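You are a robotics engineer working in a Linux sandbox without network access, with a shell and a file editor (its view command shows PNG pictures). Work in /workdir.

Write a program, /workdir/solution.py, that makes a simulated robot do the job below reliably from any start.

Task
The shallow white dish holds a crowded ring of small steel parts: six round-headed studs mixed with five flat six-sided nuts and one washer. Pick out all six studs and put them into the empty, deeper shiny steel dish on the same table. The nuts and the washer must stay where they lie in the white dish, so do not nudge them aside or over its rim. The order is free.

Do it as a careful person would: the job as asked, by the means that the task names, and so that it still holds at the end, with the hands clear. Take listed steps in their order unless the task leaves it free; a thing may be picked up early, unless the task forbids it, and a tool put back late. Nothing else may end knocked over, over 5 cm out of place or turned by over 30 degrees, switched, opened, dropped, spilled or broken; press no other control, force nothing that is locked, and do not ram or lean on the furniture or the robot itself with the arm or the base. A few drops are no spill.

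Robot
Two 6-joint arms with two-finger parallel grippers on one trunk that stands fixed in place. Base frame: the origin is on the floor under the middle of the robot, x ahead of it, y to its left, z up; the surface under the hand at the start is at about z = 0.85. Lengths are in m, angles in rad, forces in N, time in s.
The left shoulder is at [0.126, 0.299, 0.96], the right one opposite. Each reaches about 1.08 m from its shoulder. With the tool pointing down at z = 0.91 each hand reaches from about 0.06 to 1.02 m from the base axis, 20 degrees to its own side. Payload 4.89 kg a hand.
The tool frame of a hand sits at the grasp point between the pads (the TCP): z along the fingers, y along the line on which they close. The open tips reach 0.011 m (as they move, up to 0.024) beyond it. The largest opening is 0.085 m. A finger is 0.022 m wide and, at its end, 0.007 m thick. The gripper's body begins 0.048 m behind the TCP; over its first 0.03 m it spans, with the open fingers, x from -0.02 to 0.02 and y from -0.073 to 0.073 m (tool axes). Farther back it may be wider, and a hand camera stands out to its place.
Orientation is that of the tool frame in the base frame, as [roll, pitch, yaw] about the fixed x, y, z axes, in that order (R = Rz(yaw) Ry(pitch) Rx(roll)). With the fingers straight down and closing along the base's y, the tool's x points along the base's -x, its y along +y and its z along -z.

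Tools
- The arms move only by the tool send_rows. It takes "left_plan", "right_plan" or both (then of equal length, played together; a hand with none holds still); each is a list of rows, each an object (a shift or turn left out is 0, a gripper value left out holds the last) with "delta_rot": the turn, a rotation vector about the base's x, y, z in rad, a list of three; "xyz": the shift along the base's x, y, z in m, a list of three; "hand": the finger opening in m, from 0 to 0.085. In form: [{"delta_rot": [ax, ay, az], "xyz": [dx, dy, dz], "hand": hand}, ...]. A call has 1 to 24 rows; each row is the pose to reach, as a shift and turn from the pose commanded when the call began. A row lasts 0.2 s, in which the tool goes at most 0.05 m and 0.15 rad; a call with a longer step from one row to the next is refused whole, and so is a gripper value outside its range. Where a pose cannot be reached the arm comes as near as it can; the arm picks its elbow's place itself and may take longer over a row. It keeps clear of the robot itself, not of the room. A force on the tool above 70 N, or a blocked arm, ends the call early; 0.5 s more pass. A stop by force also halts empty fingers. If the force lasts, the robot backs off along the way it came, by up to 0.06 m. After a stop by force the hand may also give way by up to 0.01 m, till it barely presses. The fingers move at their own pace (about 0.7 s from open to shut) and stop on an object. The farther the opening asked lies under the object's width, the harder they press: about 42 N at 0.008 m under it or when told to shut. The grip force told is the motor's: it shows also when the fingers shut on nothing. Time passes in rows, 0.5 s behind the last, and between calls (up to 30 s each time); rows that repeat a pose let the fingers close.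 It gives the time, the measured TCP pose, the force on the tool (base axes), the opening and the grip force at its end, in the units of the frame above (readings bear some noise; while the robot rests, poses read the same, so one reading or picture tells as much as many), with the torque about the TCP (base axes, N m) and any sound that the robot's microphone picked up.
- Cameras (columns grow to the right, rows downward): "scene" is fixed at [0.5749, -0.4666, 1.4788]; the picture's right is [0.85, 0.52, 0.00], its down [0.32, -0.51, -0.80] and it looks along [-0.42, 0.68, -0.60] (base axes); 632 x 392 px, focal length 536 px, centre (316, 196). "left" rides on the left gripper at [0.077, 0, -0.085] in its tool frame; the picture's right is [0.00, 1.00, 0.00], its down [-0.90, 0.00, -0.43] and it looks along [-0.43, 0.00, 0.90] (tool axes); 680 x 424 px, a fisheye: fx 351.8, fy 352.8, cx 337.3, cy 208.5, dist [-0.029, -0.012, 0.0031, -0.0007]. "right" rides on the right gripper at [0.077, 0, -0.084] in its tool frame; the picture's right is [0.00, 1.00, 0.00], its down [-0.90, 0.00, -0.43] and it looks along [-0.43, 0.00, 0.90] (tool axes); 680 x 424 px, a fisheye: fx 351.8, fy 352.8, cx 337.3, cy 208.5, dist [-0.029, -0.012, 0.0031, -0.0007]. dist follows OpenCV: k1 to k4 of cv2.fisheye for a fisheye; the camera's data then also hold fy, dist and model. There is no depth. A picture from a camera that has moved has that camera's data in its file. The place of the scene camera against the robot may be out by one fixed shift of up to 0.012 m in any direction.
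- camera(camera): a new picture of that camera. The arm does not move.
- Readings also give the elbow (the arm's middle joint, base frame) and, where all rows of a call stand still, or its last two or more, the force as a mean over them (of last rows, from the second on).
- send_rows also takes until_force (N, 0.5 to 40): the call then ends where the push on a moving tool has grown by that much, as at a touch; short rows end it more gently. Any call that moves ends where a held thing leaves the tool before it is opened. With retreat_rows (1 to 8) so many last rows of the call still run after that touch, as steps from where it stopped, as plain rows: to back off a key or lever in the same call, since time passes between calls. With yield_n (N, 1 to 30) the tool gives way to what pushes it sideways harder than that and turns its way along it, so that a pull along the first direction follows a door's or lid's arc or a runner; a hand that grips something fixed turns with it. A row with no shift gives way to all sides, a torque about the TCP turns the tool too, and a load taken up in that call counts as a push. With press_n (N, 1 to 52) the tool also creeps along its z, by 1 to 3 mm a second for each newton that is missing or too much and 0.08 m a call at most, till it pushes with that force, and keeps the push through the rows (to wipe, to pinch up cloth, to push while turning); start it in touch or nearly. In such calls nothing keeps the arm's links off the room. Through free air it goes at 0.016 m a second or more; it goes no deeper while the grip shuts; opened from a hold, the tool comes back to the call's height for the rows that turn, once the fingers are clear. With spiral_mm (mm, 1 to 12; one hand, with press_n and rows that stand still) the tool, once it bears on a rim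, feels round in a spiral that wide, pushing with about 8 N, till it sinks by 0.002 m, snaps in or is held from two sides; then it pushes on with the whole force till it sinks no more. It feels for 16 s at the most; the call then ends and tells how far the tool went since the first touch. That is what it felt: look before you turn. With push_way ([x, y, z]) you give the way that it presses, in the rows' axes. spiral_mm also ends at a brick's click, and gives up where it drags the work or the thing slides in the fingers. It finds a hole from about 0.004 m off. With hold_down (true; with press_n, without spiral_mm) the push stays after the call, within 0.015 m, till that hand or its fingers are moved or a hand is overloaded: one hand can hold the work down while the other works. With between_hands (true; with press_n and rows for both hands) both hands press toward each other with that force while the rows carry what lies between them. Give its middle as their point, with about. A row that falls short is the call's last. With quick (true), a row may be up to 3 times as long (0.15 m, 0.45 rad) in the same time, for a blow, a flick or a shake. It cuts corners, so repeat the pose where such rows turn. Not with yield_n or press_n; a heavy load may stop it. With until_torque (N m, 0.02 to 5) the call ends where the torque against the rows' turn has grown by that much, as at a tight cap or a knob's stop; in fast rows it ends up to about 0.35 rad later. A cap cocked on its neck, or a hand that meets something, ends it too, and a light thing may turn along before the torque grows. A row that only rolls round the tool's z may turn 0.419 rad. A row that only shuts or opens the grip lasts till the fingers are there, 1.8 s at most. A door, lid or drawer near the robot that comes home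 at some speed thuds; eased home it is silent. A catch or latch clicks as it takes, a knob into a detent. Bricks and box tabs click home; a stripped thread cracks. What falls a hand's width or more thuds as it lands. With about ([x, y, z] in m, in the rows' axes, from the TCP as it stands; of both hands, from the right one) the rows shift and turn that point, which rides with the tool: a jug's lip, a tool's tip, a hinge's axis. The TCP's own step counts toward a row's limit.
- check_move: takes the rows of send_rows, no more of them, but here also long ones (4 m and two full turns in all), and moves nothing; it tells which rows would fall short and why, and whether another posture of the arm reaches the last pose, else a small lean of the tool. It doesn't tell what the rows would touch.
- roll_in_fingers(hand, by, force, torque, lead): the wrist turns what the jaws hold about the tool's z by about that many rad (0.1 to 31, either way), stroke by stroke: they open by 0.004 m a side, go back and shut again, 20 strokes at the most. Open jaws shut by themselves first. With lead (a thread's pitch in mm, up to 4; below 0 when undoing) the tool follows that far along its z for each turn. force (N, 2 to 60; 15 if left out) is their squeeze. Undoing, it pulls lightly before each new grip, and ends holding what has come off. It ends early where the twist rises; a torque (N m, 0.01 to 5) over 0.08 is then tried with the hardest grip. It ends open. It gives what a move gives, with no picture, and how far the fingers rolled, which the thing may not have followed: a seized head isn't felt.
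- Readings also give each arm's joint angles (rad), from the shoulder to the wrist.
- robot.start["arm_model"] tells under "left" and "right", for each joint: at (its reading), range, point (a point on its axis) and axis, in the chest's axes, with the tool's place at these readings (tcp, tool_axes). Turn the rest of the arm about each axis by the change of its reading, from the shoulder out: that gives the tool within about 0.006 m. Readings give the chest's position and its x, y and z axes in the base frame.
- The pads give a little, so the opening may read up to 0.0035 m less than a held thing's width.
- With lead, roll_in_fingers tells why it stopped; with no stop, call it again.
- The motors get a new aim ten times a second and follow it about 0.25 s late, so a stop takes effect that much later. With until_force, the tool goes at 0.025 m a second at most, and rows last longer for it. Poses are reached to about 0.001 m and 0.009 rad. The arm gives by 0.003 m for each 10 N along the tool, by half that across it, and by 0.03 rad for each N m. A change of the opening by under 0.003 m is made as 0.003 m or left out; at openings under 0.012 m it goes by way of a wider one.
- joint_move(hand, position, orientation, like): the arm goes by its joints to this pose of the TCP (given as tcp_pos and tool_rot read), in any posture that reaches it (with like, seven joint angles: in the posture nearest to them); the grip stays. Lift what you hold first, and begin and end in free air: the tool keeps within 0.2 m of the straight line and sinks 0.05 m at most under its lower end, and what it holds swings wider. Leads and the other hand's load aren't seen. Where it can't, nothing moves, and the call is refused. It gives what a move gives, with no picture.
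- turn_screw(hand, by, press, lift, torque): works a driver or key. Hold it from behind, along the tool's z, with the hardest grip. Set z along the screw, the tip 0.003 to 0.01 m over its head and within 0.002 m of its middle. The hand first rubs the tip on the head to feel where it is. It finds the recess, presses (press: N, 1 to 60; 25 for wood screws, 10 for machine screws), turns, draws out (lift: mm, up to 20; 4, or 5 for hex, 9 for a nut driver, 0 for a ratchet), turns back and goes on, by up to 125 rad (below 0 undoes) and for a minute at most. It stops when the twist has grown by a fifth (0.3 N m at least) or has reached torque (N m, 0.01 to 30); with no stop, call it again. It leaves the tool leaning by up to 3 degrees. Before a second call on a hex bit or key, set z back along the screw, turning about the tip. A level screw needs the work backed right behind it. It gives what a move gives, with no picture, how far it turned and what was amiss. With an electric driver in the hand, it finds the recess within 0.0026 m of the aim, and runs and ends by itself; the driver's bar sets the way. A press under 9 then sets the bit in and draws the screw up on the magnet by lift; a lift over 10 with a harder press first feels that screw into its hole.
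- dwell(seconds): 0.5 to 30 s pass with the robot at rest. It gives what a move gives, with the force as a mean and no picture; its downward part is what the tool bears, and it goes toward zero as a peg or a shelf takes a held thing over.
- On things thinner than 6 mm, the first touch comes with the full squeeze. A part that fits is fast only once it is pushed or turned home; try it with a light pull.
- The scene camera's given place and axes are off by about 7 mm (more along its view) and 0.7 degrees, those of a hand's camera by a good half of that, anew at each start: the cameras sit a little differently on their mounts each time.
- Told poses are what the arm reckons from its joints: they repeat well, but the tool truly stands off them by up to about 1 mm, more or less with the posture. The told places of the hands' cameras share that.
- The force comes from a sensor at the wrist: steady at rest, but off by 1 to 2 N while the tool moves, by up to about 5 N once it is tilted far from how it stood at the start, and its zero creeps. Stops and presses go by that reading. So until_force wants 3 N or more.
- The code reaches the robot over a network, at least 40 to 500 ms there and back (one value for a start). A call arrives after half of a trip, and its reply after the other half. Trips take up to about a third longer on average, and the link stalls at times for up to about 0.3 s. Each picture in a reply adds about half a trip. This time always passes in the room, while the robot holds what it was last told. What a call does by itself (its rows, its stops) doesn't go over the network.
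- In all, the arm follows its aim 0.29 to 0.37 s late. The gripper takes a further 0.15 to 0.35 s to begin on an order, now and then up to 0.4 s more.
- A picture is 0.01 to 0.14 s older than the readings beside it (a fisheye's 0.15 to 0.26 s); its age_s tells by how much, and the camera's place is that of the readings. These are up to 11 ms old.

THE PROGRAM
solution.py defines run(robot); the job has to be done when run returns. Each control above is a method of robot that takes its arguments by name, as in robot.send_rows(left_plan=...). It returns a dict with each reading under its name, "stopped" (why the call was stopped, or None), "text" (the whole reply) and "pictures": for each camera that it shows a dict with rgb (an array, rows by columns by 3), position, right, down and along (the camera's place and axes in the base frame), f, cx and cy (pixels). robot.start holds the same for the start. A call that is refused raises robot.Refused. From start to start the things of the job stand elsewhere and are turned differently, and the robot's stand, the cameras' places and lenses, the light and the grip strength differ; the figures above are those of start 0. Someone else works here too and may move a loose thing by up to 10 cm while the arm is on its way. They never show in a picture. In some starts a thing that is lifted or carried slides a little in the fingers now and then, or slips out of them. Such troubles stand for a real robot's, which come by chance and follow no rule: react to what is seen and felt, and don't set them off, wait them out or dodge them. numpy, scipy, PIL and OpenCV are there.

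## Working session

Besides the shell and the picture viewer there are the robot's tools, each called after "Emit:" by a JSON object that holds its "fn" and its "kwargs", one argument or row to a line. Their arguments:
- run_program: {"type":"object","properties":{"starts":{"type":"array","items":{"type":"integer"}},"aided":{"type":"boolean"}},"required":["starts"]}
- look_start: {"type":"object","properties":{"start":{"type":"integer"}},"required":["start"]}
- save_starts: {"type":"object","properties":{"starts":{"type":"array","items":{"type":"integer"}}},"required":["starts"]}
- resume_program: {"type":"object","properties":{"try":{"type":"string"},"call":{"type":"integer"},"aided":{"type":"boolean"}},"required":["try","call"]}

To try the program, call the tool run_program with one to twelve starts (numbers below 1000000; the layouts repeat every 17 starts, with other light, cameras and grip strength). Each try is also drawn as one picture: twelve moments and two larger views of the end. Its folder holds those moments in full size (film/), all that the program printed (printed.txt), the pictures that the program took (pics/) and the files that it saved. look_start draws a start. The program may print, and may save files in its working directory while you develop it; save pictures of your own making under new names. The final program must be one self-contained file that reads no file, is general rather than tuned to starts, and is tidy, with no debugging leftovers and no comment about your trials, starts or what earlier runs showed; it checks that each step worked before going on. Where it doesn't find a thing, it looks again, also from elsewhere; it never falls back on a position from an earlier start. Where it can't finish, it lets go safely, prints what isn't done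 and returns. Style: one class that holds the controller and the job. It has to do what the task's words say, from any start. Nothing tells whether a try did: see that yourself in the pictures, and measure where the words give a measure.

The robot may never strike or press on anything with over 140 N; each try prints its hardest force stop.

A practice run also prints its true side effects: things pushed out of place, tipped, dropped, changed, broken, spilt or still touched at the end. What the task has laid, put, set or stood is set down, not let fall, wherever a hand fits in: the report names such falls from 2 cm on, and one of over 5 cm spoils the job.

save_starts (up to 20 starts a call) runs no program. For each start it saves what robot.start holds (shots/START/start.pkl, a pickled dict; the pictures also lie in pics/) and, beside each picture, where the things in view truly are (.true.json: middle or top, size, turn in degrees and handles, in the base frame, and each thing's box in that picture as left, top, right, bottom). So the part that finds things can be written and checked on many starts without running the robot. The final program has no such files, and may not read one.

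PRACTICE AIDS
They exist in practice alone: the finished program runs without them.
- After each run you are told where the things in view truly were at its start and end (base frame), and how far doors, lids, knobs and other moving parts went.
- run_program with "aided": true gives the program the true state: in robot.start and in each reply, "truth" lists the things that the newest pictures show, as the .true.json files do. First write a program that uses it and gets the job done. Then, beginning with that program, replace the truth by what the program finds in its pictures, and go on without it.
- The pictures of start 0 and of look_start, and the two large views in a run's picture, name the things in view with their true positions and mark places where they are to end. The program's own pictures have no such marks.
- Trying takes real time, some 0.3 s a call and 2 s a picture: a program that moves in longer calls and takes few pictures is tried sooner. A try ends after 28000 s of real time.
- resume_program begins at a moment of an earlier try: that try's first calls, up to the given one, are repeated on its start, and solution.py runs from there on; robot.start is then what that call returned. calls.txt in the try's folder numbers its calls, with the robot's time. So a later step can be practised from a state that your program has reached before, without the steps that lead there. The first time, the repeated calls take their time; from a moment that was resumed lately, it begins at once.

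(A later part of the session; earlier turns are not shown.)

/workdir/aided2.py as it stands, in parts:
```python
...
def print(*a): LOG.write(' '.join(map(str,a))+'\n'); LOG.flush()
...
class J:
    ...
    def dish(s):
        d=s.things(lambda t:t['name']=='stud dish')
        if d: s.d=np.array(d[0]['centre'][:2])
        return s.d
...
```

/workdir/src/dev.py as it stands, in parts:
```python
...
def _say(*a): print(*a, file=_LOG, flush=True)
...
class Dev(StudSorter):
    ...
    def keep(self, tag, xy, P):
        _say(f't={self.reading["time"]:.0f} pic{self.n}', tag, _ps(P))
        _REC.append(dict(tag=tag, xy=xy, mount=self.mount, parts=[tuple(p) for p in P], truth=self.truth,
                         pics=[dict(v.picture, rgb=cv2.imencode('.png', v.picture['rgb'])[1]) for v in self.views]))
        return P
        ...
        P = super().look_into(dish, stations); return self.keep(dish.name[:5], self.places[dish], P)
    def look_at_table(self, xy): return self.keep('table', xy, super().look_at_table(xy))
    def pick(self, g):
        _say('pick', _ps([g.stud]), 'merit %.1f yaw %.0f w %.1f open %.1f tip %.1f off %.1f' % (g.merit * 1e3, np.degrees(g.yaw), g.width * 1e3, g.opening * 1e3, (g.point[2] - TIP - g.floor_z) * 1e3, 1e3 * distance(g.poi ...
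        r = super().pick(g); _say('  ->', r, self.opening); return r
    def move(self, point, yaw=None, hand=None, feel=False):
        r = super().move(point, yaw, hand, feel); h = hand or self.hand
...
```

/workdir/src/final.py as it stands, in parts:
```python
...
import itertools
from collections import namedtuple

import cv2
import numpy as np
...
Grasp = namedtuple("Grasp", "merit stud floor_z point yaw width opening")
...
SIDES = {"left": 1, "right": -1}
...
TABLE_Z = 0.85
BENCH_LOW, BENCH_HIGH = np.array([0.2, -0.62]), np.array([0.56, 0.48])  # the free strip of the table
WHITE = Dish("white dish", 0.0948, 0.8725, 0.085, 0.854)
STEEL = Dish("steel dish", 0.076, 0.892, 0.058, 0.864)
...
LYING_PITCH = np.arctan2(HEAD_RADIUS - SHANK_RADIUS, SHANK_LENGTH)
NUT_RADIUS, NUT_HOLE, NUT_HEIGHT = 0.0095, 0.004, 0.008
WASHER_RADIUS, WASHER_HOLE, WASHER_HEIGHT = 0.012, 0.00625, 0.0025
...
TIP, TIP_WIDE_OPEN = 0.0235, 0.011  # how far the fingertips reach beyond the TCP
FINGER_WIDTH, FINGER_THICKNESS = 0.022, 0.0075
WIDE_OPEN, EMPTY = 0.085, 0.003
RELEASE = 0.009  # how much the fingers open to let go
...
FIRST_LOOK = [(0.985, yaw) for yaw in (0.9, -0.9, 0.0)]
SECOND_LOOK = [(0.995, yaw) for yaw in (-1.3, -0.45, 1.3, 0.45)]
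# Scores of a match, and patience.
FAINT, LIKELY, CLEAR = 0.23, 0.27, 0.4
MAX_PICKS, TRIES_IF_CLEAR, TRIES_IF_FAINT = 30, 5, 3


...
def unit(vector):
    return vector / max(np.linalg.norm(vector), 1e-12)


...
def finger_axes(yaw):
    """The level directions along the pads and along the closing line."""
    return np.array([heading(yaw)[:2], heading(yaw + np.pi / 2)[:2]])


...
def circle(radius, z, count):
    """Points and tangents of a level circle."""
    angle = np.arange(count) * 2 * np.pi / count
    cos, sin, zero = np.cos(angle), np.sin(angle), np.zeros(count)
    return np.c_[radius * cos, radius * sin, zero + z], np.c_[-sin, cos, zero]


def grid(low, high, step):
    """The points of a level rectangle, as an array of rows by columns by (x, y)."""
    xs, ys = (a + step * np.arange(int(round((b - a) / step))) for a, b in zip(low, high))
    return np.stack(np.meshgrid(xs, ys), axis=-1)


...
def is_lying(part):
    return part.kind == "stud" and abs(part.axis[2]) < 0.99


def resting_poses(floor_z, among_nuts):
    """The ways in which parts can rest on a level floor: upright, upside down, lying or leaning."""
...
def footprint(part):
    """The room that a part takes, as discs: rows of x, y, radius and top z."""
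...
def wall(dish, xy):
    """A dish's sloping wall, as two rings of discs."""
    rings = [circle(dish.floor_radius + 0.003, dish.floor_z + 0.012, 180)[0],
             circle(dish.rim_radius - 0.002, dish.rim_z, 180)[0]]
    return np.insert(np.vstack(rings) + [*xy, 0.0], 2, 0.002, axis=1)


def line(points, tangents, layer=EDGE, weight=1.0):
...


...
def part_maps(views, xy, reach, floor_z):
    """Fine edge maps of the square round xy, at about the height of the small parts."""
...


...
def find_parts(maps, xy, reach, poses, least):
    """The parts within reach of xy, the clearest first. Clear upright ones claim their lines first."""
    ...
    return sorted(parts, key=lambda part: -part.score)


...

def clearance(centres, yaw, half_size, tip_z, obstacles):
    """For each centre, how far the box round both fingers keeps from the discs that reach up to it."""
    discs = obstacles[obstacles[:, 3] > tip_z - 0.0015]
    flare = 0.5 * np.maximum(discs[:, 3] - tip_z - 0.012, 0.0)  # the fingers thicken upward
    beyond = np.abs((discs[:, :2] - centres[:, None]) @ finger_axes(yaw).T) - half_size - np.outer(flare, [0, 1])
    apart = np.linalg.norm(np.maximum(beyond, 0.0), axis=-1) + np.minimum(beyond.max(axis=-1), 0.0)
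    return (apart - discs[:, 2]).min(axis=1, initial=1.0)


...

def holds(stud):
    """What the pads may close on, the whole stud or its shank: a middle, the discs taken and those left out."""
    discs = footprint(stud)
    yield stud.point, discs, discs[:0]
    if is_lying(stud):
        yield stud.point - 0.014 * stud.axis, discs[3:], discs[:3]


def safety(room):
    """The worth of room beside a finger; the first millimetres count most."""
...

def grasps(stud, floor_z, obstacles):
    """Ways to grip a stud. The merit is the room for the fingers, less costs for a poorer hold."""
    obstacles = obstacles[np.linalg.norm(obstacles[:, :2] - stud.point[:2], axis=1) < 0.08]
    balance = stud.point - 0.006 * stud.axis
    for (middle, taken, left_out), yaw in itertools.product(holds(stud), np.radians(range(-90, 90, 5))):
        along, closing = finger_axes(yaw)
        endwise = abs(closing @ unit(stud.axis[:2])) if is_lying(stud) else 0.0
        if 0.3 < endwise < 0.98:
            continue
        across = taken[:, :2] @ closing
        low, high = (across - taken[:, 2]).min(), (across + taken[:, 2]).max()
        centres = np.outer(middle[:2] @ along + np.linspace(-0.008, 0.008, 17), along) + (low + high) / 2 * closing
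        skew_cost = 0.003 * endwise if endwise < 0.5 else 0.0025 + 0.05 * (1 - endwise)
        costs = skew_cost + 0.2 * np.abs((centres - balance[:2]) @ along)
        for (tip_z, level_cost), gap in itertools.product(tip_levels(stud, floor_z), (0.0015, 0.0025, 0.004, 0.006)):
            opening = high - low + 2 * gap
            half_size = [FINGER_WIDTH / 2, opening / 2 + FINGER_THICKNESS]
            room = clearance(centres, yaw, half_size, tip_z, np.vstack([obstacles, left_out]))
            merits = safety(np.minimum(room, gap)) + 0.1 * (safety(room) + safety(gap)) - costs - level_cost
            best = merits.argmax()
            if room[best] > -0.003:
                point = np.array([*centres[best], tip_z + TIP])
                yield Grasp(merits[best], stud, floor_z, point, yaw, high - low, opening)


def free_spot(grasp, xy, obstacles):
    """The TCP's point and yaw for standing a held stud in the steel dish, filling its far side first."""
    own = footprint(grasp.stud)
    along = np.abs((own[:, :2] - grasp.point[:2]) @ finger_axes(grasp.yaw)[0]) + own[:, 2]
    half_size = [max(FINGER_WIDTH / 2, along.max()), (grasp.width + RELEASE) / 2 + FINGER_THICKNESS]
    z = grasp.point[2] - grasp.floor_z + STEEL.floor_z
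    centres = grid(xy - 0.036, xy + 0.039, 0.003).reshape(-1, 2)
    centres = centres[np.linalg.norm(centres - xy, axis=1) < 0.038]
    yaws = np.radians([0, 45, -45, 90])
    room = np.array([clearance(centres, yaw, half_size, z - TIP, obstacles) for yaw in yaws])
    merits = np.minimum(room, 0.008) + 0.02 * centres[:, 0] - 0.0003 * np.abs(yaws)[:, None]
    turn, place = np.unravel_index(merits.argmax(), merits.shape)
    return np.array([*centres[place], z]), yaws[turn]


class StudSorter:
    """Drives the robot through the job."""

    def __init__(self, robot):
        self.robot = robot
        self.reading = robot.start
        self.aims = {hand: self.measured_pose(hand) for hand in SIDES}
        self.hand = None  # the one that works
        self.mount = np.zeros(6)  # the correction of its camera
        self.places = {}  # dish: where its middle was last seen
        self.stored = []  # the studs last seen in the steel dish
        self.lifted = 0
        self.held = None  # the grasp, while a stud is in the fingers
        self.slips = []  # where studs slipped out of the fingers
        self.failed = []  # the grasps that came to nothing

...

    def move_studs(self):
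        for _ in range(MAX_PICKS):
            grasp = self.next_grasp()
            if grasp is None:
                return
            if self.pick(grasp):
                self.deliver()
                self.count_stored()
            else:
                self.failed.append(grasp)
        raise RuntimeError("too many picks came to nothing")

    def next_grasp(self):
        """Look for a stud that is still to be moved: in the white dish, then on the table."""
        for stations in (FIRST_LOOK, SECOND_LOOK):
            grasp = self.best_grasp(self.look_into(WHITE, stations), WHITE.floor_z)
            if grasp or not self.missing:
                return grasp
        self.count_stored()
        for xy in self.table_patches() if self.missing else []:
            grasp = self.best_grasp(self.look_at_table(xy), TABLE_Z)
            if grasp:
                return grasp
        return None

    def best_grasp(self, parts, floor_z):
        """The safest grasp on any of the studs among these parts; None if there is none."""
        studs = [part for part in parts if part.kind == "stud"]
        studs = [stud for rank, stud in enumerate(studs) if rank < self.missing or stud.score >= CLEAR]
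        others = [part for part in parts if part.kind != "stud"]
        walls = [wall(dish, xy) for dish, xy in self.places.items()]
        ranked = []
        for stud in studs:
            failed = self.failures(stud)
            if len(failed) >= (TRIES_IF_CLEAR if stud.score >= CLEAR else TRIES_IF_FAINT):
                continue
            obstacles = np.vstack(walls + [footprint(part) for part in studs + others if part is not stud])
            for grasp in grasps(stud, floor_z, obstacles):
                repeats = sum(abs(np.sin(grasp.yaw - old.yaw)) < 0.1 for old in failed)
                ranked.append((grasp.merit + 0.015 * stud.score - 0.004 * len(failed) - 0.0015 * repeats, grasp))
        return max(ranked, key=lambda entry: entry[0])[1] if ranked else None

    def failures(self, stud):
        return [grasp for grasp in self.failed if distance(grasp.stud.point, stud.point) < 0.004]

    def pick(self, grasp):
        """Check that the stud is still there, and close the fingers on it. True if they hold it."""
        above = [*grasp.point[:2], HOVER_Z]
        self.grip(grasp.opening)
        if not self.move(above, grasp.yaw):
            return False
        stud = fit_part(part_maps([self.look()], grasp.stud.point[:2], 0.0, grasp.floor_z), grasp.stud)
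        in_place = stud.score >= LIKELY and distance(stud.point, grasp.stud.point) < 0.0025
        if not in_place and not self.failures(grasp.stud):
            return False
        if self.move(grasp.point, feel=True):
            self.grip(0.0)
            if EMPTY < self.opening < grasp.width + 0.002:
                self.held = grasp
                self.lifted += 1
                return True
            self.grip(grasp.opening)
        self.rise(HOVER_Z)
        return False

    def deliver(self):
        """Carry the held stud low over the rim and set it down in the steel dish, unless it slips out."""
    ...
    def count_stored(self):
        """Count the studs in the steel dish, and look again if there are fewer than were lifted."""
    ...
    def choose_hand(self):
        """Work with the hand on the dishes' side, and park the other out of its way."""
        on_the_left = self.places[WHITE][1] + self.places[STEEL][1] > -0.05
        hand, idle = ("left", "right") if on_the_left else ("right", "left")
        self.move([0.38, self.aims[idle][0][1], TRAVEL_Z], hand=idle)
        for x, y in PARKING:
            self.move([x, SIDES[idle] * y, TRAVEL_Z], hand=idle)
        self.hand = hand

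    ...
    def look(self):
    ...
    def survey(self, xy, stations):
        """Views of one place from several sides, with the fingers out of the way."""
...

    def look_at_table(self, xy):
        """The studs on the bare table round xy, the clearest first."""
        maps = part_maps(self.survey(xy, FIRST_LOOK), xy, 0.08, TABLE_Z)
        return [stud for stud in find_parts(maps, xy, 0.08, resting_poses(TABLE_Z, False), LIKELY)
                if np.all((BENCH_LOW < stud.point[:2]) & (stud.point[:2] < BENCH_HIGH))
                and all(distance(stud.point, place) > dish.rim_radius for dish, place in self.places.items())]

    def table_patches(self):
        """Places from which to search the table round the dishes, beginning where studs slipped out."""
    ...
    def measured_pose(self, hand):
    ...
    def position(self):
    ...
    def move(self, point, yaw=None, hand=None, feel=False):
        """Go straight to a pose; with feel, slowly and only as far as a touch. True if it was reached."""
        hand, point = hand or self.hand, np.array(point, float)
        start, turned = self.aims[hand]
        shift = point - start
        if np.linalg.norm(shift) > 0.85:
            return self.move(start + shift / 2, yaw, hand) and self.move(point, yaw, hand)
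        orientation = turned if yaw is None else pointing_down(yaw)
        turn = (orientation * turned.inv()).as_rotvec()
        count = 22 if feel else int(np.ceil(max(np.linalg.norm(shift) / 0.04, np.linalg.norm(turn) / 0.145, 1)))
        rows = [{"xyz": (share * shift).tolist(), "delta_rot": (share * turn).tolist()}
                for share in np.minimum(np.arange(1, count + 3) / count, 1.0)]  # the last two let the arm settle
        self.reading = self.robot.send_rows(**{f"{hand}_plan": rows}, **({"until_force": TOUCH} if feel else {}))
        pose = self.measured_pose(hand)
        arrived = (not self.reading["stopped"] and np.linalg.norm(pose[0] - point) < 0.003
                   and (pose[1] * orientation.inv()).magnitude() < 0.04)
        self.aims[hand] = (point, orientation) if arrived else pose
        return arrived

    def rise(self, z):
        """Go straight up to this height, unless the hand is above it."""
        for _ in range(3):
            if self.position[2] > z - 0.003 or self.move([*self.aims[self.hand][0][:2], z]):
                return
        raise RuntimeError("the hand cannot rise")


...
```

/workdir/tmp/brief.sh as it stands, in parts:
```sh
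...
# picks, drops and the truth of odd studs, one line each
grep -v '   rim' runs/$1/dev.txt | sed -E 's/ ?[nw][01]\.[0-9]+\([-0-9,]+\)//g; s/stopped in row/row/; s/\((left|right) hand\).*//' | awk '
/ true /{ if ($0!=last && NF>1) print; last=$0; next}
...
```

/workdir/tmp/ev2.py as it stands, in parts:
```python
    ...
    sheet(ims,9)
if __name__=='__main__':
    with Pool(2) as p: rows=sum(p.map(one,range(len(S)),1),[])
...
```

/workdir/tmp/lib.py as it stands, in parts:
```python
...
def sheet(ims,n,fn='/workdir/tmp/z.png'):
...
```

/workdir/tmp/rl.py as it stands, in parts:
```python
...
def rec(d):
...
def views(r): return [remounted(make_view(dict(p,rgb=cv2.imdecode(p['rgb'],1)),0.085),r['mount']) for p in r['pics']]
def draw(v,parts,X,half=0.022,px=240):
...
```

```bash
cd /workdir; for r in 101 105 109; do echo "== $r"; sed -n '/SCATTERED/,$p' runs/009_start$r/dev.txt > /tmp/x.txt; grep -v '   rim' /tmp/x.txt | sed -E 's/ ?[nw][01]\.[0-9]+\([-0-9,]+\)//g; s/stopped in row/row/; s/\((left|right) hand\).*//' | awk '
/ true /{ if ($0!=last && NF>1) print; last=$0; next}
/^pick/{printf "%s %s m%s y%s w%s o%s tip%s off%s", where,$2,$4,$6,$8,$10,$12,$14; next}
/check/{printf " chk %s %s", substr($2,2,4),$4; next}
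/!move/{ printf " !(%s)", substr($0,15,120); next}
/  -> /{printf " %s %s\n",$2,$3; next}
/^t=/{where=$3; next}
/NUTS/{print; next}'; done
```

```text
== 101
     true 78(416,-36,860) 44(476,-42,864) 79(392,-36,860) 79(449,-68,860) 79(437,-113,860) 79(453,-326,856)
white L0.54(419,-42) m7.2 y-45 w14.9 o26.9 tip3.2 off1.2 chk 0.53 0.6 True 0.0148
 !( [ 0.484  -0.494   0.8867] at [0.4842, -0.4941, 0.8911] [0.7, -0.3, 1.3] 0.0148 row 22 )     true 44(476,-42,864) 79(392,-36,860) 79(449,-68,860) 79(437,-113,860) 79(453,-326,856)
white L0.45(457,-70) m6.4 y-15 w8.7 o20.7 tip3.2 off18.7 chk 0.46 1.0 True 0.0081
 !( [ 0.454  -0.521   0.8867] at [0.4541, -0.5207, 0.8907] [0.7, 0.6, 1.7] 0.0081 row 22 )     true 44(476,-42,864) 79(392,-36,860) 79(437,-113,860) 79(453,-326,856)
white L0.51(394,-29) m5.8 y65 w13.9 o25.9 tip3.2 off8.0 chk 0.42 0.6 True 0.0144
 !( [ 0.433  -0.491   0.8867] at [0.4331, -0.4916, 0.8906] [0.6, 0.2, 2.1] 0.0144 row 22 )     true 44(476,-42,864) 79(437,-113,860) 79(453,-326,856)
white L0.51(482,-40) m8.0 y30 w14.0 o26.0 tip10.5 off4.0 chk 0.66 0.2 True 0.0141
 !( [ 0.451 -0.464  0.894] at [0.4513, -0.464, 0.8975] [1.0, 0.0, 1.7] 0.0141 row 23 )     true 79(437,-113,860) 79(453,-326,856)
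white L0.40(442,-119) m4.3 y-65 w10.9 o18.9 tip3.2 off19.2 chk 0.15 0.3 False 0.0189
white L0.40(442,-119) m4.2 y-55 w9.4 o17.4 tip3.2 off21.7 chk 0.22 0.1 True 0.0081
 !( [ 0.442  -0.509   0.8867] at [0.4418, -0.5093, 0.8905] [1.3, 1.0, 2.3] 0.0081 row 22 )     true 79(453,-326,856)
     true 79(453,-326,856)
table L0.27(297,-31) m9.2 y0 w14.0 o26.0 tip3.2 off6.0 chk 0.23 0.6 False 0.0259
     true 79(453,-326,856)
table L0.28(296,-32) m8.7 y-10 w13.9 o25.9 tip3.2 off6.0 chk 0.27 0.8 False 0.0259
     true 79(453,-326,856)
table U0.30(207,-8) m9.2 y-80 w13.5 o25.5 tip4.7 off0.0 chk 0.11 1.5 False 0.0252
     true 79(453,-326,856)
 !( [0.5   0.11  0.985] at [0.4999, 0.1069, 0.985] [-0.3, -0.2, 0.2] 0.0851 ing: 0.0851 right_grasp_force: 0.1 right_joint )table L0.28(252,-181) m9.1 y0 w14.0 o26.0 tip3.2 off6.0 chk 0.00 1.9 False 0.0263
     true 79(453,-326,856)
table L0.28(252,-181) m8.7 y-10 w13.9 o25.9 tip3.2 off6.0 chk -0.0 2.0 False 0.0259
     true 79(453,-326,856)
table L0.28(253,-182) m8.7 y10 w13.9 o25.9 tip3.2 off6.0 chk -0.0 1.7 False 0.0259
     true 79(453,-326,856)
table L0.27(296,-34) m8.6 y10 w13.9 o25.9 tip3.2 off6.0 chk 0.25 0.4 False 0.0259
 !( [0.39  0.    0.985] at [0.39, -0.003, 0.985] [-0.4, -1.3, 0.5] 0.0851  0.0851 right_grasp_force: 0.1 right_joint angles)     true 79(453,-326,856)
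table U0.29(206,82) m9.2 y-30 w13.5 o25.5 tip4.7 off0.0 chk 0.07 1.1 False 0.0259
     true 79(453,-326,856)
table L0.31(252,-226) m9.0 y0 w14.0 o26.0 tip3.2 off6.0 chk 0.06 1.3 False 0.0259
     true 79(453,-326,856)
 !( [ 0.2762 -0.0078  0.985 ] at [0.2763, -0.0109, 0.9846] [-0.5, -0.9, 1.4] 0.0851 0.0851 right_grasp_force: 0.0 right_joi)table L0.30(252,-227) m8.7 y10 w13.9 o25.9 tip3.2 off6.0 chk 0.02 2.4 False 0.0259
== 105
     true 78(421,-96,860) 79(365,-71,860) 79(360,-155,860) 78(420,-110,860) 79(394,-137,860) 79(337,-287,856)
white L0.49(358,-75) m9.1 y30 w14.0 o26.0 tip3.2 off6.0 chk 0.79 0.3 True 0.0139
 !( [ 0.406  -0.454   0.8867] at [0.4062, -0.4542, 0.8905] [0.4, 0.1, 1.0] 0.0139 row 23 )     true 78(421,-96,860) 79(360,-155,860) 78(420,-110,860) 79(394,-137,860) 79(337,-287,856)
white L0.29(396,-144) m4.0 y15 w20.8 o32.8 tip3.2 off10.7 chk 0.45 0.9 True 0.02
 !( [ 0.374  -0.478   0.8867] at [0.3742, -0.4782, 0.892] [0.0, 0.3, 1.1] 0.0197 row 22 )     true 78(421,-96,860) 79(360,-155,860) 78(420,-110,860) 79(337,-287,856)
white L0.46(414,-107) m1.4 y-40 w9.7 o12.7 tip3.2 off21.4 chk 0.53 0.3 True 0.0081
 !( [ 0.364  -0.441   0.8867] at [0.3636, -0.4412, 0.8911] [0.1, 0.2, 1.2] 0.0075 row 22 )     true 78(421,-96,860) 79(360,-155,860) 79(337,-287,856)
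white L0.33(427,-97) m6.4 y-10 w8.6 o20.6 tip3.2 off18.9 chk 0.47 0.3 True 0.0081
 !( [ 0.376  -0.427   0.8867] at [0.3765, -0.4274, 0.8916] [0.2, 0.4, 0.9] 0.0075 row 22 )     true 79(360,-155,860) 79(337,-287,856)
white L0.37(353,-158) m1.7 y35 w10.8 o15.8 tip4.7 off21.3 chk 0.56 0.7 False 0.0159
     true 79(356,-150,860) 79(337,-287,856)
white L0.32(350,-154) m4.6 y25 w8.8 o16.8 tip4.7 off19.6 chk 0.54 1.1 True 0.0055
 !( [ 0.3676 -0.1455  0.9322] at [0.3672, -0.1455, 0.9315] [-0.4, 0.0, -0.3] 0.0 row 3 )     true 79(356,-151,860) 79(337,-287,856)
white L0.38(350,-155) m4.5 y35 w9.8 o21.8 tip4.7 off21.5 chk 0.50 0.7 False 0.022
     true 79(359,-155,860) 79(337,-287,856)
white L0.40(354,-161) m4.9 y55 w9.6 o21.6 tip4.7 off19.6 chk 0.59 1.0 True 0.0055
 !( [ 0.3657 -0.1458  0.9322] at [0.3655, -0.1462, 0.9317] [-0.4, 0.5, -0.2] 0.0 row 3 )     true 79(360,-156,860) 79(337,-287,856)
white L0.38(354,-162) m4.9 y55 w9.2 o21.2 tip4.7 off19.7 chk 0.67 1.0 False 0.0209
     true 79(359,-156,860) 79(337,-287,856)
white L0.38(354,-162) m4.4 y65 w10.7 o22.7 tip4.7 off20.4 chk 0.62 1.5 False 0.0229
     true 79(363,-157,860) 79(337,-287,856)
white L0.34(361,-164) m5.2 y70 w8.9 o20.9 tip4.7 off19.6 chk 0.64 0.5 False 0.0209
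     true 79(357,-155,860) 79(337,-287,856)
white L0.39(356,-163) m4.3 y75 w10.9 o22.9 tip4.7 off20.1 chk 0.36 1.4 False 0.0229
     true 79(361,-157,860) 79(337,-287,856)
white L0.29(359,-150) m5.9 y75 w13.9 o25.9 tip4.7 off2.0 chk 0.29 0.4 True 0.0061
 !( [ 0.36   -0.1483  0.9322] at [0.3599, -0.1487, 0.9319] [-0.3, 0.2, -0.3] 0.0 row 3 )NUTS [np.float64(1.0), np.float64(0.0), np.float64(0.0), np.float64(1.0), np.float64(1.0), np.float64(0.0)]
     true 79(358,-157,860) 79(337,-287,856)
     true 79(358,-157,860) 79(337,-287,856)
table L0.36(339,-281) m9.1 y75 w14.0 o26.0 tip3.2 off6.0 chk 0.50 2.8 False 0.0255
     true 79(358,-157,860) 79(337,-287,856)
table L0.39(339,-281) m8.7 y65 w13.9 o25.9 tip3.2 off6.0 chk 0.59 2.8 True 0.0139
 !( [ 0.355  -0.478   0.8867] at [0.3557, -0.4788, 0.8908] [-0.3, 0.3, 0.3] 0.0139 row 22 )     true 79(358,-157,860)
white L0.27(362,-153) m6.0 y75 w14.0 o26.0 tip4.7 off4.0 chk 0.31 1.3 True 0.0081
 !( [ 0.358  -0.418   0.8882] at [0.3581, -0.4183, 0.8922] [0.3, -0.2, 0.8] 0.0075 row 22 )== 109
     true 78(385,46,860) 79(423,-58,860) 79(370,6,860) 78(436,25,860) 79(390,19,860) 79(412,-211,856)
white L0.46(441,19) m7.8 y-60 w14.0 o22.0 tip3.2 off8.0 chk 0.46 0.9 True 0.0139
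 !( [ 0.375  -0.416   0.8867] at [0.3754, -0.4161, 0.8911] [-0.1, -0.5, 0.9] 0.0139 row 22 )     true 78(385,46,860) 79(423,-58,860) 79(370,6,860) 79(390,19,860) 79(412,-211,856)
white L0.41(373,13) m6.3 y75 w8.7 o20.7 tip3.2 off19.5 chk 0.39 1.6 True 0.008
 !( [ 0.342  -0.388   0.8867] at [0.3417, -0.388, 0.8911] [0.0, -0.8, 0.6] 0.008 row 22 )     true 78(385,46,860) 79(423,-58,860) 79(390,19,860) 79(412,-211,856)
white L0.57(383,17) m6.1 y30 w14.0 o26.0 tip3.2 off6.0 chk 0.80 0.2 True 0.0148
 !( [ 0.333  -0.436   0.8867] at [0.3325, -0.4361, 0.8908] [-0.3, -0.1, 0.8] 0.0145 row 23 )     true 78(385,46,860) 79(423,-58,860) 79(412,-211,856)
white L0.44(383,53) m6.3 y20 w20.6 o32.6 tip3.2 off7.1 chk 0.53 0.3 True 0.0201
 !( [ 0.324  -0.397   0.8867] at [0.3246, -0.3977, 0.8914] [0.1, -0.3, 1.4] 0.0201 row 22 )     true 79(423,-58,860) 79(412,-211,856)
white L0.36(418,-64) m-7.9 y40 w9.6 o12.6 tip3.2 off21.4 chk 0.76 0.8 !( [ 0.4341 -0.0499  0.8807] at [0.4338, -0.0495, 0.8903] [0.1, 0.3, 1.2] 0.0128 row 20 ) False 0.0128
white L0.41(418,-64) m-7.2 y40 w9.7 o12.7 tip3.2 off20.4 chk 0.72 0.6 !( [ 0.4333 -0.0503  0.8807] at [0.4335, -0.0505, 0.8904] [-0.4, 0.0, 1.4] 0.0124 row 20 ) False 0.0124
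white L0.37(418,-65) m-8.0 y40 w9.9 o12.9 tip3.2 off21.5 chk 0.69 0.4 !( [ 0.4339 -0.0497  0.8807] at [0.4333, -0.0498, 0.8904] [0.6, -0.6, 1.1] 0.0128 row 21 ) False 0.0128
     true 79(423,-58,860) 79(412,-211,856)
table L0.45(406,-210) m9.1 y-5 w14.0 o26.0 tip3.2 off6.0 chk 0.58 0.2 True 0.0139
 !( [ 0.309  -0.421   0.8867] at [0.3096, -0.4217, 0.891] [-0.4, -0.4, 0.7] 0.0139 row 22 )     true 79(423,-58,860)
     true 79(423,-58,860)
```

```bash
cd /workdir/tmp; export OMP_NUM_THREADS=1 OPENBLAS_NUM_THREADS=1; cat > pv.py <<'E'
from rl import *
def plan_pic(r,stud,floor=0.854,h=0.04,px=400,vi=-1):
    ob=np.vstack([wall(WHITE,r['xy'])]+[footprint(p) for p in r['parts'] if p is not stud])
    G=list(grasps(stud,floor,ob)); X=np.r_[stud.point[:2],0.86]
    im=draw(views(r)[vi],[],X,h,px); q=lambda p:tuple(int(a) for a in (np.array(p[:2])-X[:2]+h)/(2*h)*px)
    for d in ob: cv2.circle(im,q(d),int(d[2]/(2*h)*px),(255,128,0),1)
    for d in footprint(stud): cv2.circle(im,q(d),int(d[2]/(2*h)*px),(0,0,255),1)
    if G:
        g=max(G,key=lambda g:g.merit); a,c=finger_axes(g.yaw)
        for sg in(-1,1): cv2.polylines(im,[np.array([q(g.point[:2]+u*0.011*a+sg*(g.opening/2+v*0.0075)*c) for u,v in((-1,0),(1,0),(1,1),(-1,1))])],True,(0,255,0),1)
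        cv2.putText(im,f's{stud.score:.2f} m{g.merit*1e3:.1f} tip{(g.point[2]-TIP-floor)*1e3:.1f}',(2,14),0,0.5,(0,255,255),1)
    return im
if __name__=='__main__':
    ims=[]
    for d,ks in (('009_start109',[-1]),('009_start105',[4,7,-4,-2])):
        R=[r for r in rec(d) if r['tag']=='white' and any(p.kind=='stud' for p in r['parts'])]
        for k in ks:
            r=R[k]; s=[p for p in r['parts'] if p.kind=='stud'][0]
            ims.append(plan_pic(r,s))
            if d[-1]=='9' or k==-2: ims+=[draw(v,[],np.r_[s.point[:2],0.86],0.04,400) for v in views(r)[:3]]
    sheet(ims+[ims[0]*0],4)
E
python pv.py
```

```text
(no output)
```

View /workdir/tmp/z.png

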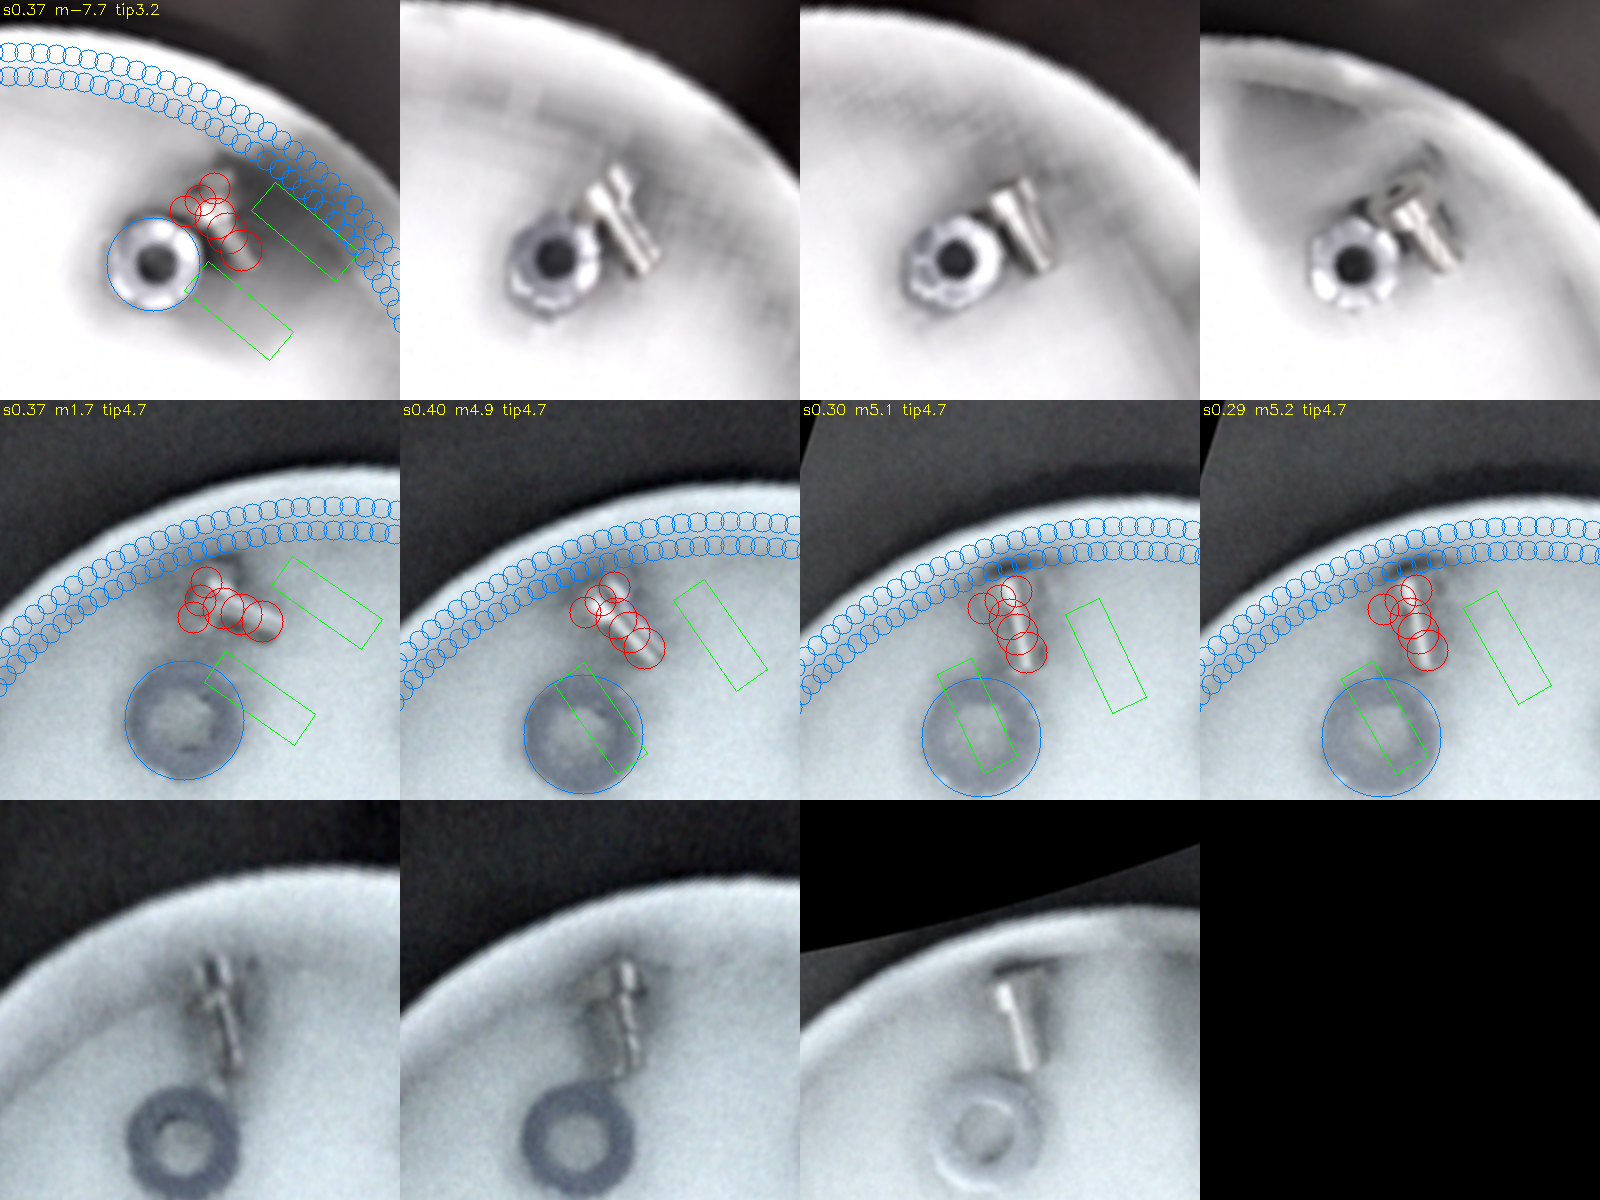

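```bash
cd /workdir; python -V; cat runs/*/dev.txt | grep -a '  -> True' | awk '{print $3}' | sort -n | uniq -c | tr '\n' ' '; echo; head -c 1500 runs/009_start101/calls.txt; echo; grep -n -B3 -A3 '0.4999, 0.1069' runs/009_start101/dev.txt | cut -c1-420; grep -ah '!move' runs/009*/dev.txt | grep -v 'stopped in row' | cut -c1-110 | head -20
```

```text
Python 3.13.15
      2 0.0055       1 0.0061       1 0.0076       2 0.008       9 0.0081      11 0.0132       3 0.0133      11 0.0135      13 0.0136      18 0.0137       7 0.0139       3 0.014       3 0.0141       4 0.0144       2 0.0148       1 0.0196       3 0.02       1 0.0201 
1 2.9 s send_rows
2 6.5 s send_rows
3 9.5 s send_rows
4 12.1 s send_rows
5 15.5 s send_rows
6 15.7 s camera
7 18.8 s send_rows
8 18.9 s camera
9 23.6 s send_rows
10 23.8 s camera
11 26.9 s send_rows
12 27.0 s camera
13 29.2 s send_rows
14 31.0 s send_rows
15 32.4 s send_rows
16 38.1 s send_rows
17 39.7 s send_rows
18 41.3 s send_rows
19 42.9 s send_rows
20 45.7 s send_rows
21 51.3 s send_rows
22 52.6 s send_rows
23 54.2 s send_rows
24 57.0 s send_rows
25 58.7 s send_rows
26 60.3 s send_rows
27 63.1 s send_rows
28 68.7 s send_rows
29 70.2 s send_rows
30 71.8 s send_rows
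31 74.6 s send_rows
32 77.0 s send_rows
33 82.6 s send_rows
34 84.0 s send_rows
35 85.6 s send_rows
36 88.1 s send_rows
37 89.7 s send_rows
38 91.4 s send_rows
39 94.2 s send_rows
40 99.8 s send_rows
41 101.4 s send_rows
42 103.0 s send_rows
43 105.8 s send_rows
44 108.3 s send_rows
45 113.9 s send_rows
46 115.3 s send_rows
47 116.9 s send_rows
48 119.3 s send_rows
49 121.0 s send_rows
50 122.7 s send_rows
51 124.1 s send_rows
52 129.7 s send_rows
53 131.3 s send_rows
54 132.9 s send_rows
55 134.8 s send_rows
56 137.2 s send_rows
57 142.8 s send_rows
58 144.2 s send_rows
59 145.8 s send_rows
60 148.3 s send_rows
61 150.1 s send_rows
62 151.9 s send_rows
63 154.7 s send_rows
64 160.1 s send_rows
65 161.7 s send_rows
66 163.3 s send_rows
67 166.2 s send_rows
68 168.6 s send_rows
69 174.2 s send_rows
70 175.6 s send_rows
71 177.2 s send_rows
72 179.6 s send_rows
73 181.3 s send_rows
74 183.2 s send_rows
75 186.0 s
167-     true 79(453,-326,856)
168-t=1253 pic169 table 
169-     true 79(453,-326,856)
170:   !move right [0.5   0.11  0.985] at [0.4999, 0.1069, 0.985] [-0.3, -0.2, 0.2] 0.0851 ing: 0.0851 right_grasp_force: 0.1 right_joint angles: [0.679, 0.485, 0.0, 1.367, 1.845, 1.573, 0.668] right_elbow: [0.21, -0.29, 1.336] right joints allow a turn about the tool's z of: [2.269, -3.665] chest position: [0.0, 0.0, 0.9601] chest axes: [[1.0, 0.0, 0.0], [0.0, 1.0, 0.0], [0.0, 0.0, 1.0]]
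171-t=1268 pic172 table 
172-     true 79(453,-326,856)
173-t=1282 pic175 table 
   !move right [0.5   0.11  0.985] at [0.4999, 0.1069, 0.985] [-0.3, -0.2, 0.2] 0.0851 ing: 0.0851 right_grasp
   !move right [0.39  0.    0.985] at [0.39, -0.003, 0.985] [-0.4, -1.3, 0.5] 0.0851  0.0851 right_grasp_force
   !move right [ 0.2762 -0.0078  0.985 ] at [0.2763, -0.0109, 0.9846] [-0.5, -0.9, 1.4] 0.0851 0.0851 right_gr
   !move left [0.3419 0.3509 0.9   ] at [0.3418, 0.351, 0.9411] [-0.6, -0.7, 1.0] 0.014 .0853 right_grasp_forc
```

```bash
cd /workdir/tmp; export OMP_NUM_THREADS=1 OPENBLAS_NUM_THREADS=1; python - <<'E'
from rl import *
R=rec('009_start101')
print([(r['tag'][0],*np.round((np.array(r['pics'][-1]['position'][:2])-r['xy'])*1e3+[67,0],1).tolist()) for r in R if r['tag']=='table'][:45])
E
```

```text
[('t', 0.7, 0.2), ('t', 0.3, -0.8), ('t', 0.6, -0.3), ('t', 0.0, -0.2), ('t', 0.9, -0.8), ('t', 0.7, -1.2), ('t', 1.1, -1.3), ('t', 0.3, -0.9), ('t', 0.6, -1.5), ('t', 1.0, -1.5), ('t', 0.8, -2.1), ('t', 0.4, -0.9), ('t', 0.5, -1.9), ('t', 0.5, -1.3), ('t', 0.6, -2.3), ('t', 0.4, -2.2), ('t', 0.5, -2.8), ('t', 0.7, -3.0), ('t', 0.5, -2.0), ('t', 0.9, -2.5), ('t', 0.8, -2.6), ('t', 0.8, -3.4), ('t', 0.7, -2.7), ('t', 1.4, -2.8), ('t', 0.6, -3.1), ('t', 0.5, -2.4), ('t', 0.8, -3.3), ('t', 0.1, -0.5), ('t', 0.5, 0.7), ('t', 0.6, 0.2), ('t', 0.0, -0.2), ('t', 0.7, -0.3), ('t', 0.5, -0.3), ('t', 0.5, -0.5), ('t', 0.2, -1.0), ('t', 0.1, -1.0), ('t', 0.4, -1.4), ('t', 0.2, -1.1), ('t', 0.8, -1.6), ('t', 0.7, -1.8), ('t', 0.6, -1.5), ('t', 0.5, -0.7), ('t', 0.3, -1.6), ('t', 0.4, -1.2), ('t', 1.2, -2.1)]
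```

```bash
cd /workdir; python - <<'E'
s=open('src/final.py').read()
def rep(a,b):
    global s
    assert s.count(a)==1,(s.count(a),a); s=s.replace(a,b)
def between(a,b,new):
    global s
    i=s.index(a); j=s.index(b,i); s=s[:i]+new+s[j:]
rep('''from collections import namedtuple
''','''from collections import namedtuple
from functools import partial
''')
rep('''FAINT, LIKELY, CLEAR = 0.23, 0.27, 0.4
MAX_PICKS, TRIES_IF_CLEAR, TRIES_IF_FAINT = 30, 5, 3
''','''FAINT, LIKELY, CLEAR = 0.22, 0.27, 0.35
TABLE_SEARCHES = [(FIRST_LOOK, CLEAR), (SECOND_LOOK, LIKELY), (FIRST_LOOK, LIKELY)]
MAX_PICKS, TRIES_IN_DISH, TRIES_ON_TABLE = 40, 6, 3
''')
rep('''NUT_RADIUS, NUT_HOLE''','''STUD_WIDTHS = np.array([0.008, 0.0138, 0.0198])  # as the fingers read them: shank, head and length
NUT_RADIUS, NUT_HOLE''')
between('def clearance(','def holds(','''def clearance(centres, yaw, inner, outer, tip_z, obstacles):
    """For each centre, how far the fingers keep from the discs that reach up to their tips.

    Each finger fills the room from inner to outer along the closing line.
    """
    discs = obstacles[obstacles[:, 3] > tip_z - 0.0008]
    flare = 0.5 * np.maximum(discs[:, 3] - tip_z - 0.012, 0.0)  # the fingers thicken upward
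    along, across = np.moveaxis(np.abs((discs[:, :2] - centres[:, None]) @ finger_axes(yaw).T), -1, 0)
    beyond = np.array([along - FINGER_WIDTH / 2, np.maximum(across - outer - flare, inner - across)])
    apart = np.linalg.norm(np.maximum(beyond, 0.0), axis=0) + np.minimum(beyond.max(axis=0), 0.0)
    return (apart - discs[:, 2]).min(axis=1, initial=1.0)


def tip_levels(stud, floor_z):
    """Heights of the fingertips that suit a stud, each with a cost: deep grips hold best."""
    over_floor, over_washer, over_nuts = floor_z + np.array([0.0025, 0.0035, 0.0105])
    if stud.axis[2] < -0.99:
        return [(over_nuts, 0.0)]
    levels = [(over_floor, 0.0), (over_washer, 0.002)]
    return levels + [(over_nuts, 0.0025)] if stud.point[2] > over_nuts + 0.002 else levels


''')
between('def grasps(','def free_spot(','''def grasps(stud, floor_z, obstacles):
    """Ways to grip a stud. The merit is the room for the fingers, less costs for a poorer hold."""
    obstacles = obstacles[np.linalg.norm(obstacles[:, :2] - stud.point[:2], axis=1) < 0.07]
    balance = stud.point - 0.006 * stud.axis
    for (middle, taken, left_out), yaw in itertools.product(holds(stud), np.radians(range(-90, 90, 5))):
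        along, closing = finger_axes(yaw)
        endwise = abs(closing @ unit(stud.axis[:2])) if is_lying(stud) else 0.0
        if endwise > 0.3 and (endwise < 0.98 or len(left_out)):
            continue
        across = taken[:, :2] @ closing
        low, high = (across - taken[:, 2]).min(), (across + taken[:, 2]).max()
        width, others = high - low, np.vstack([obstacles, left_out])
        centres = np.outer(middle[:2] @ along + np.linspace(-0.008, 0.008, 17), along) + (low + high) / 2 * closing
        skew_cost = 0.003 * endwise if endwise < 0.5 else 0.0025 + 0.05 * (1 - endwise)
        costs = skew_cost + 0.2 * np.abs((centres - balance[:2]) @ along)
        for (tip_z, level_cost), gap in itertools.product(tip_levels(stud, floor_z), (0.0015, 0.0025, 0.004, 0.006)):
            # Only in a tight place may a narrower neighbour come between the pads as well.
            alone, shared = (clearance(centres, yaw, inner, width / 2 + gap + FINGER_THICKNESS, tip_z, others)
                             for inner in (-np.inf, width / 2))
            room = np.maximum(alone, np.minimum(shared, shared / 2))
            merits = safety(np.minimum(room, gap)) + 0.1 * (safety(room) + safety(gap)) - costs - level_cost
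            best = merits.argmax()
            if room[best] > -0.003:
                point = np.array([*centres[best], tip_z + TIP])
                yield Grasp(merits[best], stud, floor_z, point, yaw, width, width + 2 * gap)


''')
between('def free_spot(','class StudSorter','''def free_spot(grasp, xy, obstacles):
    """The TCP's point and yaw for setting a held stud down in the steel dish, filling its far side first."""
    own = footprint(grasp.stud)
    along = np.abs((own[:, :2] - grasp.point[:2]) @ finger_axes(grasp.yaw)[0]) + own[:, 2]
    overhang = max(along.max() - FINGER_WIDTH / 2, 0.0)
    outer = (grasp.width + RELEASE) / 2 + FINGER_THICKNESS
    z = grasp.point[2] - grasp.floor_z + STEEL.floor_z
    centres = grid(xy - 0.036, xy + 0.039, 0.003).reshape(-1, 2)
    centres = centres[np.linalg.norm(centres - xy, axis=1) < 0.038]
    yaws = np.radians([0, 45, -45, 90])
    room = np.array([clearance(centres, yaw, -np.inf, outer, z - TIP, obstacles) for yaw in yaws]) - overhang
    merits = np.minimum(room, 0.008) + 0.02 * centres[:, 0] - 0.0003 * np.abs(yaws)[:, None]
    turn, place = np.unravel_index(merits.argmax(), merits.shape)
    return np.array([*centres[place], z]), yaws[turn]


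''')
rep('''        self.aims = {hand: self.measured_pose(hand) for hand in SIDES}
''','')
between('    def move_studs(self):','    def failures(','''    def move_studs(self):
        """Clear the white dish. While studs are missing, search it and the table from other sides."""
        for table_stations, least in TABLE_SEARCHES:
            for stations in (FIRST_LOOK, SECOND_LOOK):
                self.clear(partial(self.look_into, WHITE, stations), WHITE.floor_z, TRIES_IN_DISH)
                if not self.missing:
                    return
            self.count_stored()
            for xy in self.table_patches():
                if self.missing:
                    self.clear(partial(self.look_at_table, xy, table_stations, least), TABLE_Z, TRIES_ON_TABLE)

    def clear(self, look, floor_z, tries):
        """Move studs from one place until a fresh look shows none that can be gripped."""
        while grasp := self.best_grasp(look(), floor_z, tries):
            if self.lifted + len(self.failed) >= MAX_PICKS:
                raise RuntimeError("too many picks came to nothing")
            if self.pick(grasp):
                self.deliver()
                self.count_stored()
            else:
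                self.failed.append(grasp)

    def best_grasp(self, parts, floor_z, tries):
        """The safest grasp on any of the studs among these parts; None if there is none."""
        studs = [part for part in parts if part.kind == "stud"]
        studs = [stud for rank, stud in enumerate(studs) if rank < self.missing or stud.score >= CLEAR]
        others = [part for part in parts if part.kind != "stud"]
        walls = [wall(dish, xy) for dish, xy in self.places.items()]
        ranked = []
        for stud in studs:
            failed = self.failures(stud)
            if len(failed) >= tries:
                continue
            obstacles = np.vstack(walls + [footprint(part) for part in studs + others if part is not stud])
            for grasp in grasps(stud, floor_z, obstacles):
                repeats = sum(abs(np.sin(grasp.yaw - old.yaw)) < 0.15 for old in failed)
                ranked.append((grasp.merit + 0.015 * stud.score - 0.004 * len(failed) - 0.002 * repeats, grasp))
        return max(ranked, key=lambda entry: entry[0])[1] if ranked else None

''')
rep('''        if self.move(grasp.point, feel=True):
            self.grip(0.0)
            if EMPTY < self.opening < grasp.width + 0.002:
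''','''        self.move(grasp.point, feel=True)
        if np.linalg.norm(self.position - grasp.point) < 0.002:
            self.grip(0.0)
            if self.opening < grasp.width + 0.002 and np.abs(STUD_WIDTHS - self.opening).min() < 0.0018:
''')
rep('''self.aims[idle][0][1]''','''self.measured_pose(idle)[0][1]''')
between('    def look_at_table(','                if np.all((BENCH_LOW','''    def look_at_table(self, xy, stations, least):
        """The studs on the bare table round xy, the clearest first."""
        maps = part_maps(self.survey(xy, stations), xy, 0.08, TABLE_Z)
        return [stud for stud in find_parts(maps, xy, 0.08, resting_poses(TABLE_Z, False), least)
''')
rep('''        start, turned = self.aims[hand]
''','''        start, turned = self.measured_pose(hand)
''')
between('''        pose = self.measured_pose(hand)
''','''    def rise(''','''        end, turned = self.measured_pose(hand)
        return (not self.reading["stopped"] and np.linalg.norm(end - point) < 0.003
                and (turned * orientation.inv()).magnitude() < 0.04)

''')
rep('''self.move([*self.aims[self.hand][0][:2], z])''','''self.move([*self.position[:2], z])''')
open('src/final.py','w').write(s)
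d=open('src/dev.py').read()
d=d.replace("def look_at_table(self, xy): return self.keep('table', xy, super().look_at_table(xy))","def look_at_table(self, xy, *a): return self.keep('table', xy, super().look_at_table(xy, *a))")
d=d.replace("""        r = super().pick(g); _say('  ->', r, self.opening); return r
""","""        self.shut = None; r = super().pick(g); _say('  ->', r, self.shut); return r
    def grip(self, o):
        super().grip(o)
        if o == 0: self.shut = self.opening
""")
open('src/dev.py','w').write(d)
E
cat > tmp/brief.sh <<'E'
#!/bin/bash
# picks, drops and the truth of odd studs, one line each
f=/workdir/runs/$1/dev.txt
(grep -q SCATTERED $f && sed -n '/SCATTERED/,$p' $f || cat $f) | grep -v '   rim' | sed -E 's/ ?[nw][01]\.[0-9]+\([-0-9,]+\)//g; s/stopped in row/row/; s/\((left|right) hand\).*//; s/np.float64//g' | awk '
/ true /{ if ($0!=last && NF>1 && bad) print; last=$0; bad=0; next}
/^pick/{printf "%s %s m%s y%s w%s o%s tip%s off%s", where,$2,$4,$6,$8,$10,$12,$14; inp=1; next}
/check/{printf " chk %s %s", substr($2,2,4),$4; next}
/!move/{ if (inp || $0 !~ /row (19|2[0-4]) *$/) {printf " !(%s)", substr($0,15,110); bad=1}; next}
/  -> /{printf " %s %s\n",$2,$3; inp=0; if ($2=="False") {bad=1; last=""}; next}
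/^t=/{where=$3; next}
/DROP|NUTS/{print; next}'
E
cd tmp; export OMP_NUM_THREADS=1 OPENBLAS_NUM_THREADS=1; python - <<'E'
from pv import *
import time
ims=[]
for d in ('009_start109','009_start105','009_start101','009_start106'):
    R=[r for r in rec(d) if r['tag']=='white' and any(p.kind=='stud' for p in r['parts'])]
    for k in ([-1,-2,0] if d[-1]=='9' else [4,7,-4,2,1] if d[-1]=='5' else [-1,-2]):
        r=R[k]; s=[p for p in r['parts'] if p.kind=='stud'][0]; t=time.time()
        ims.append(plan_pic(r,s))
print(time.time()-t)
sheet(ims,4)
E
```

```text
0.07085919380187988
```

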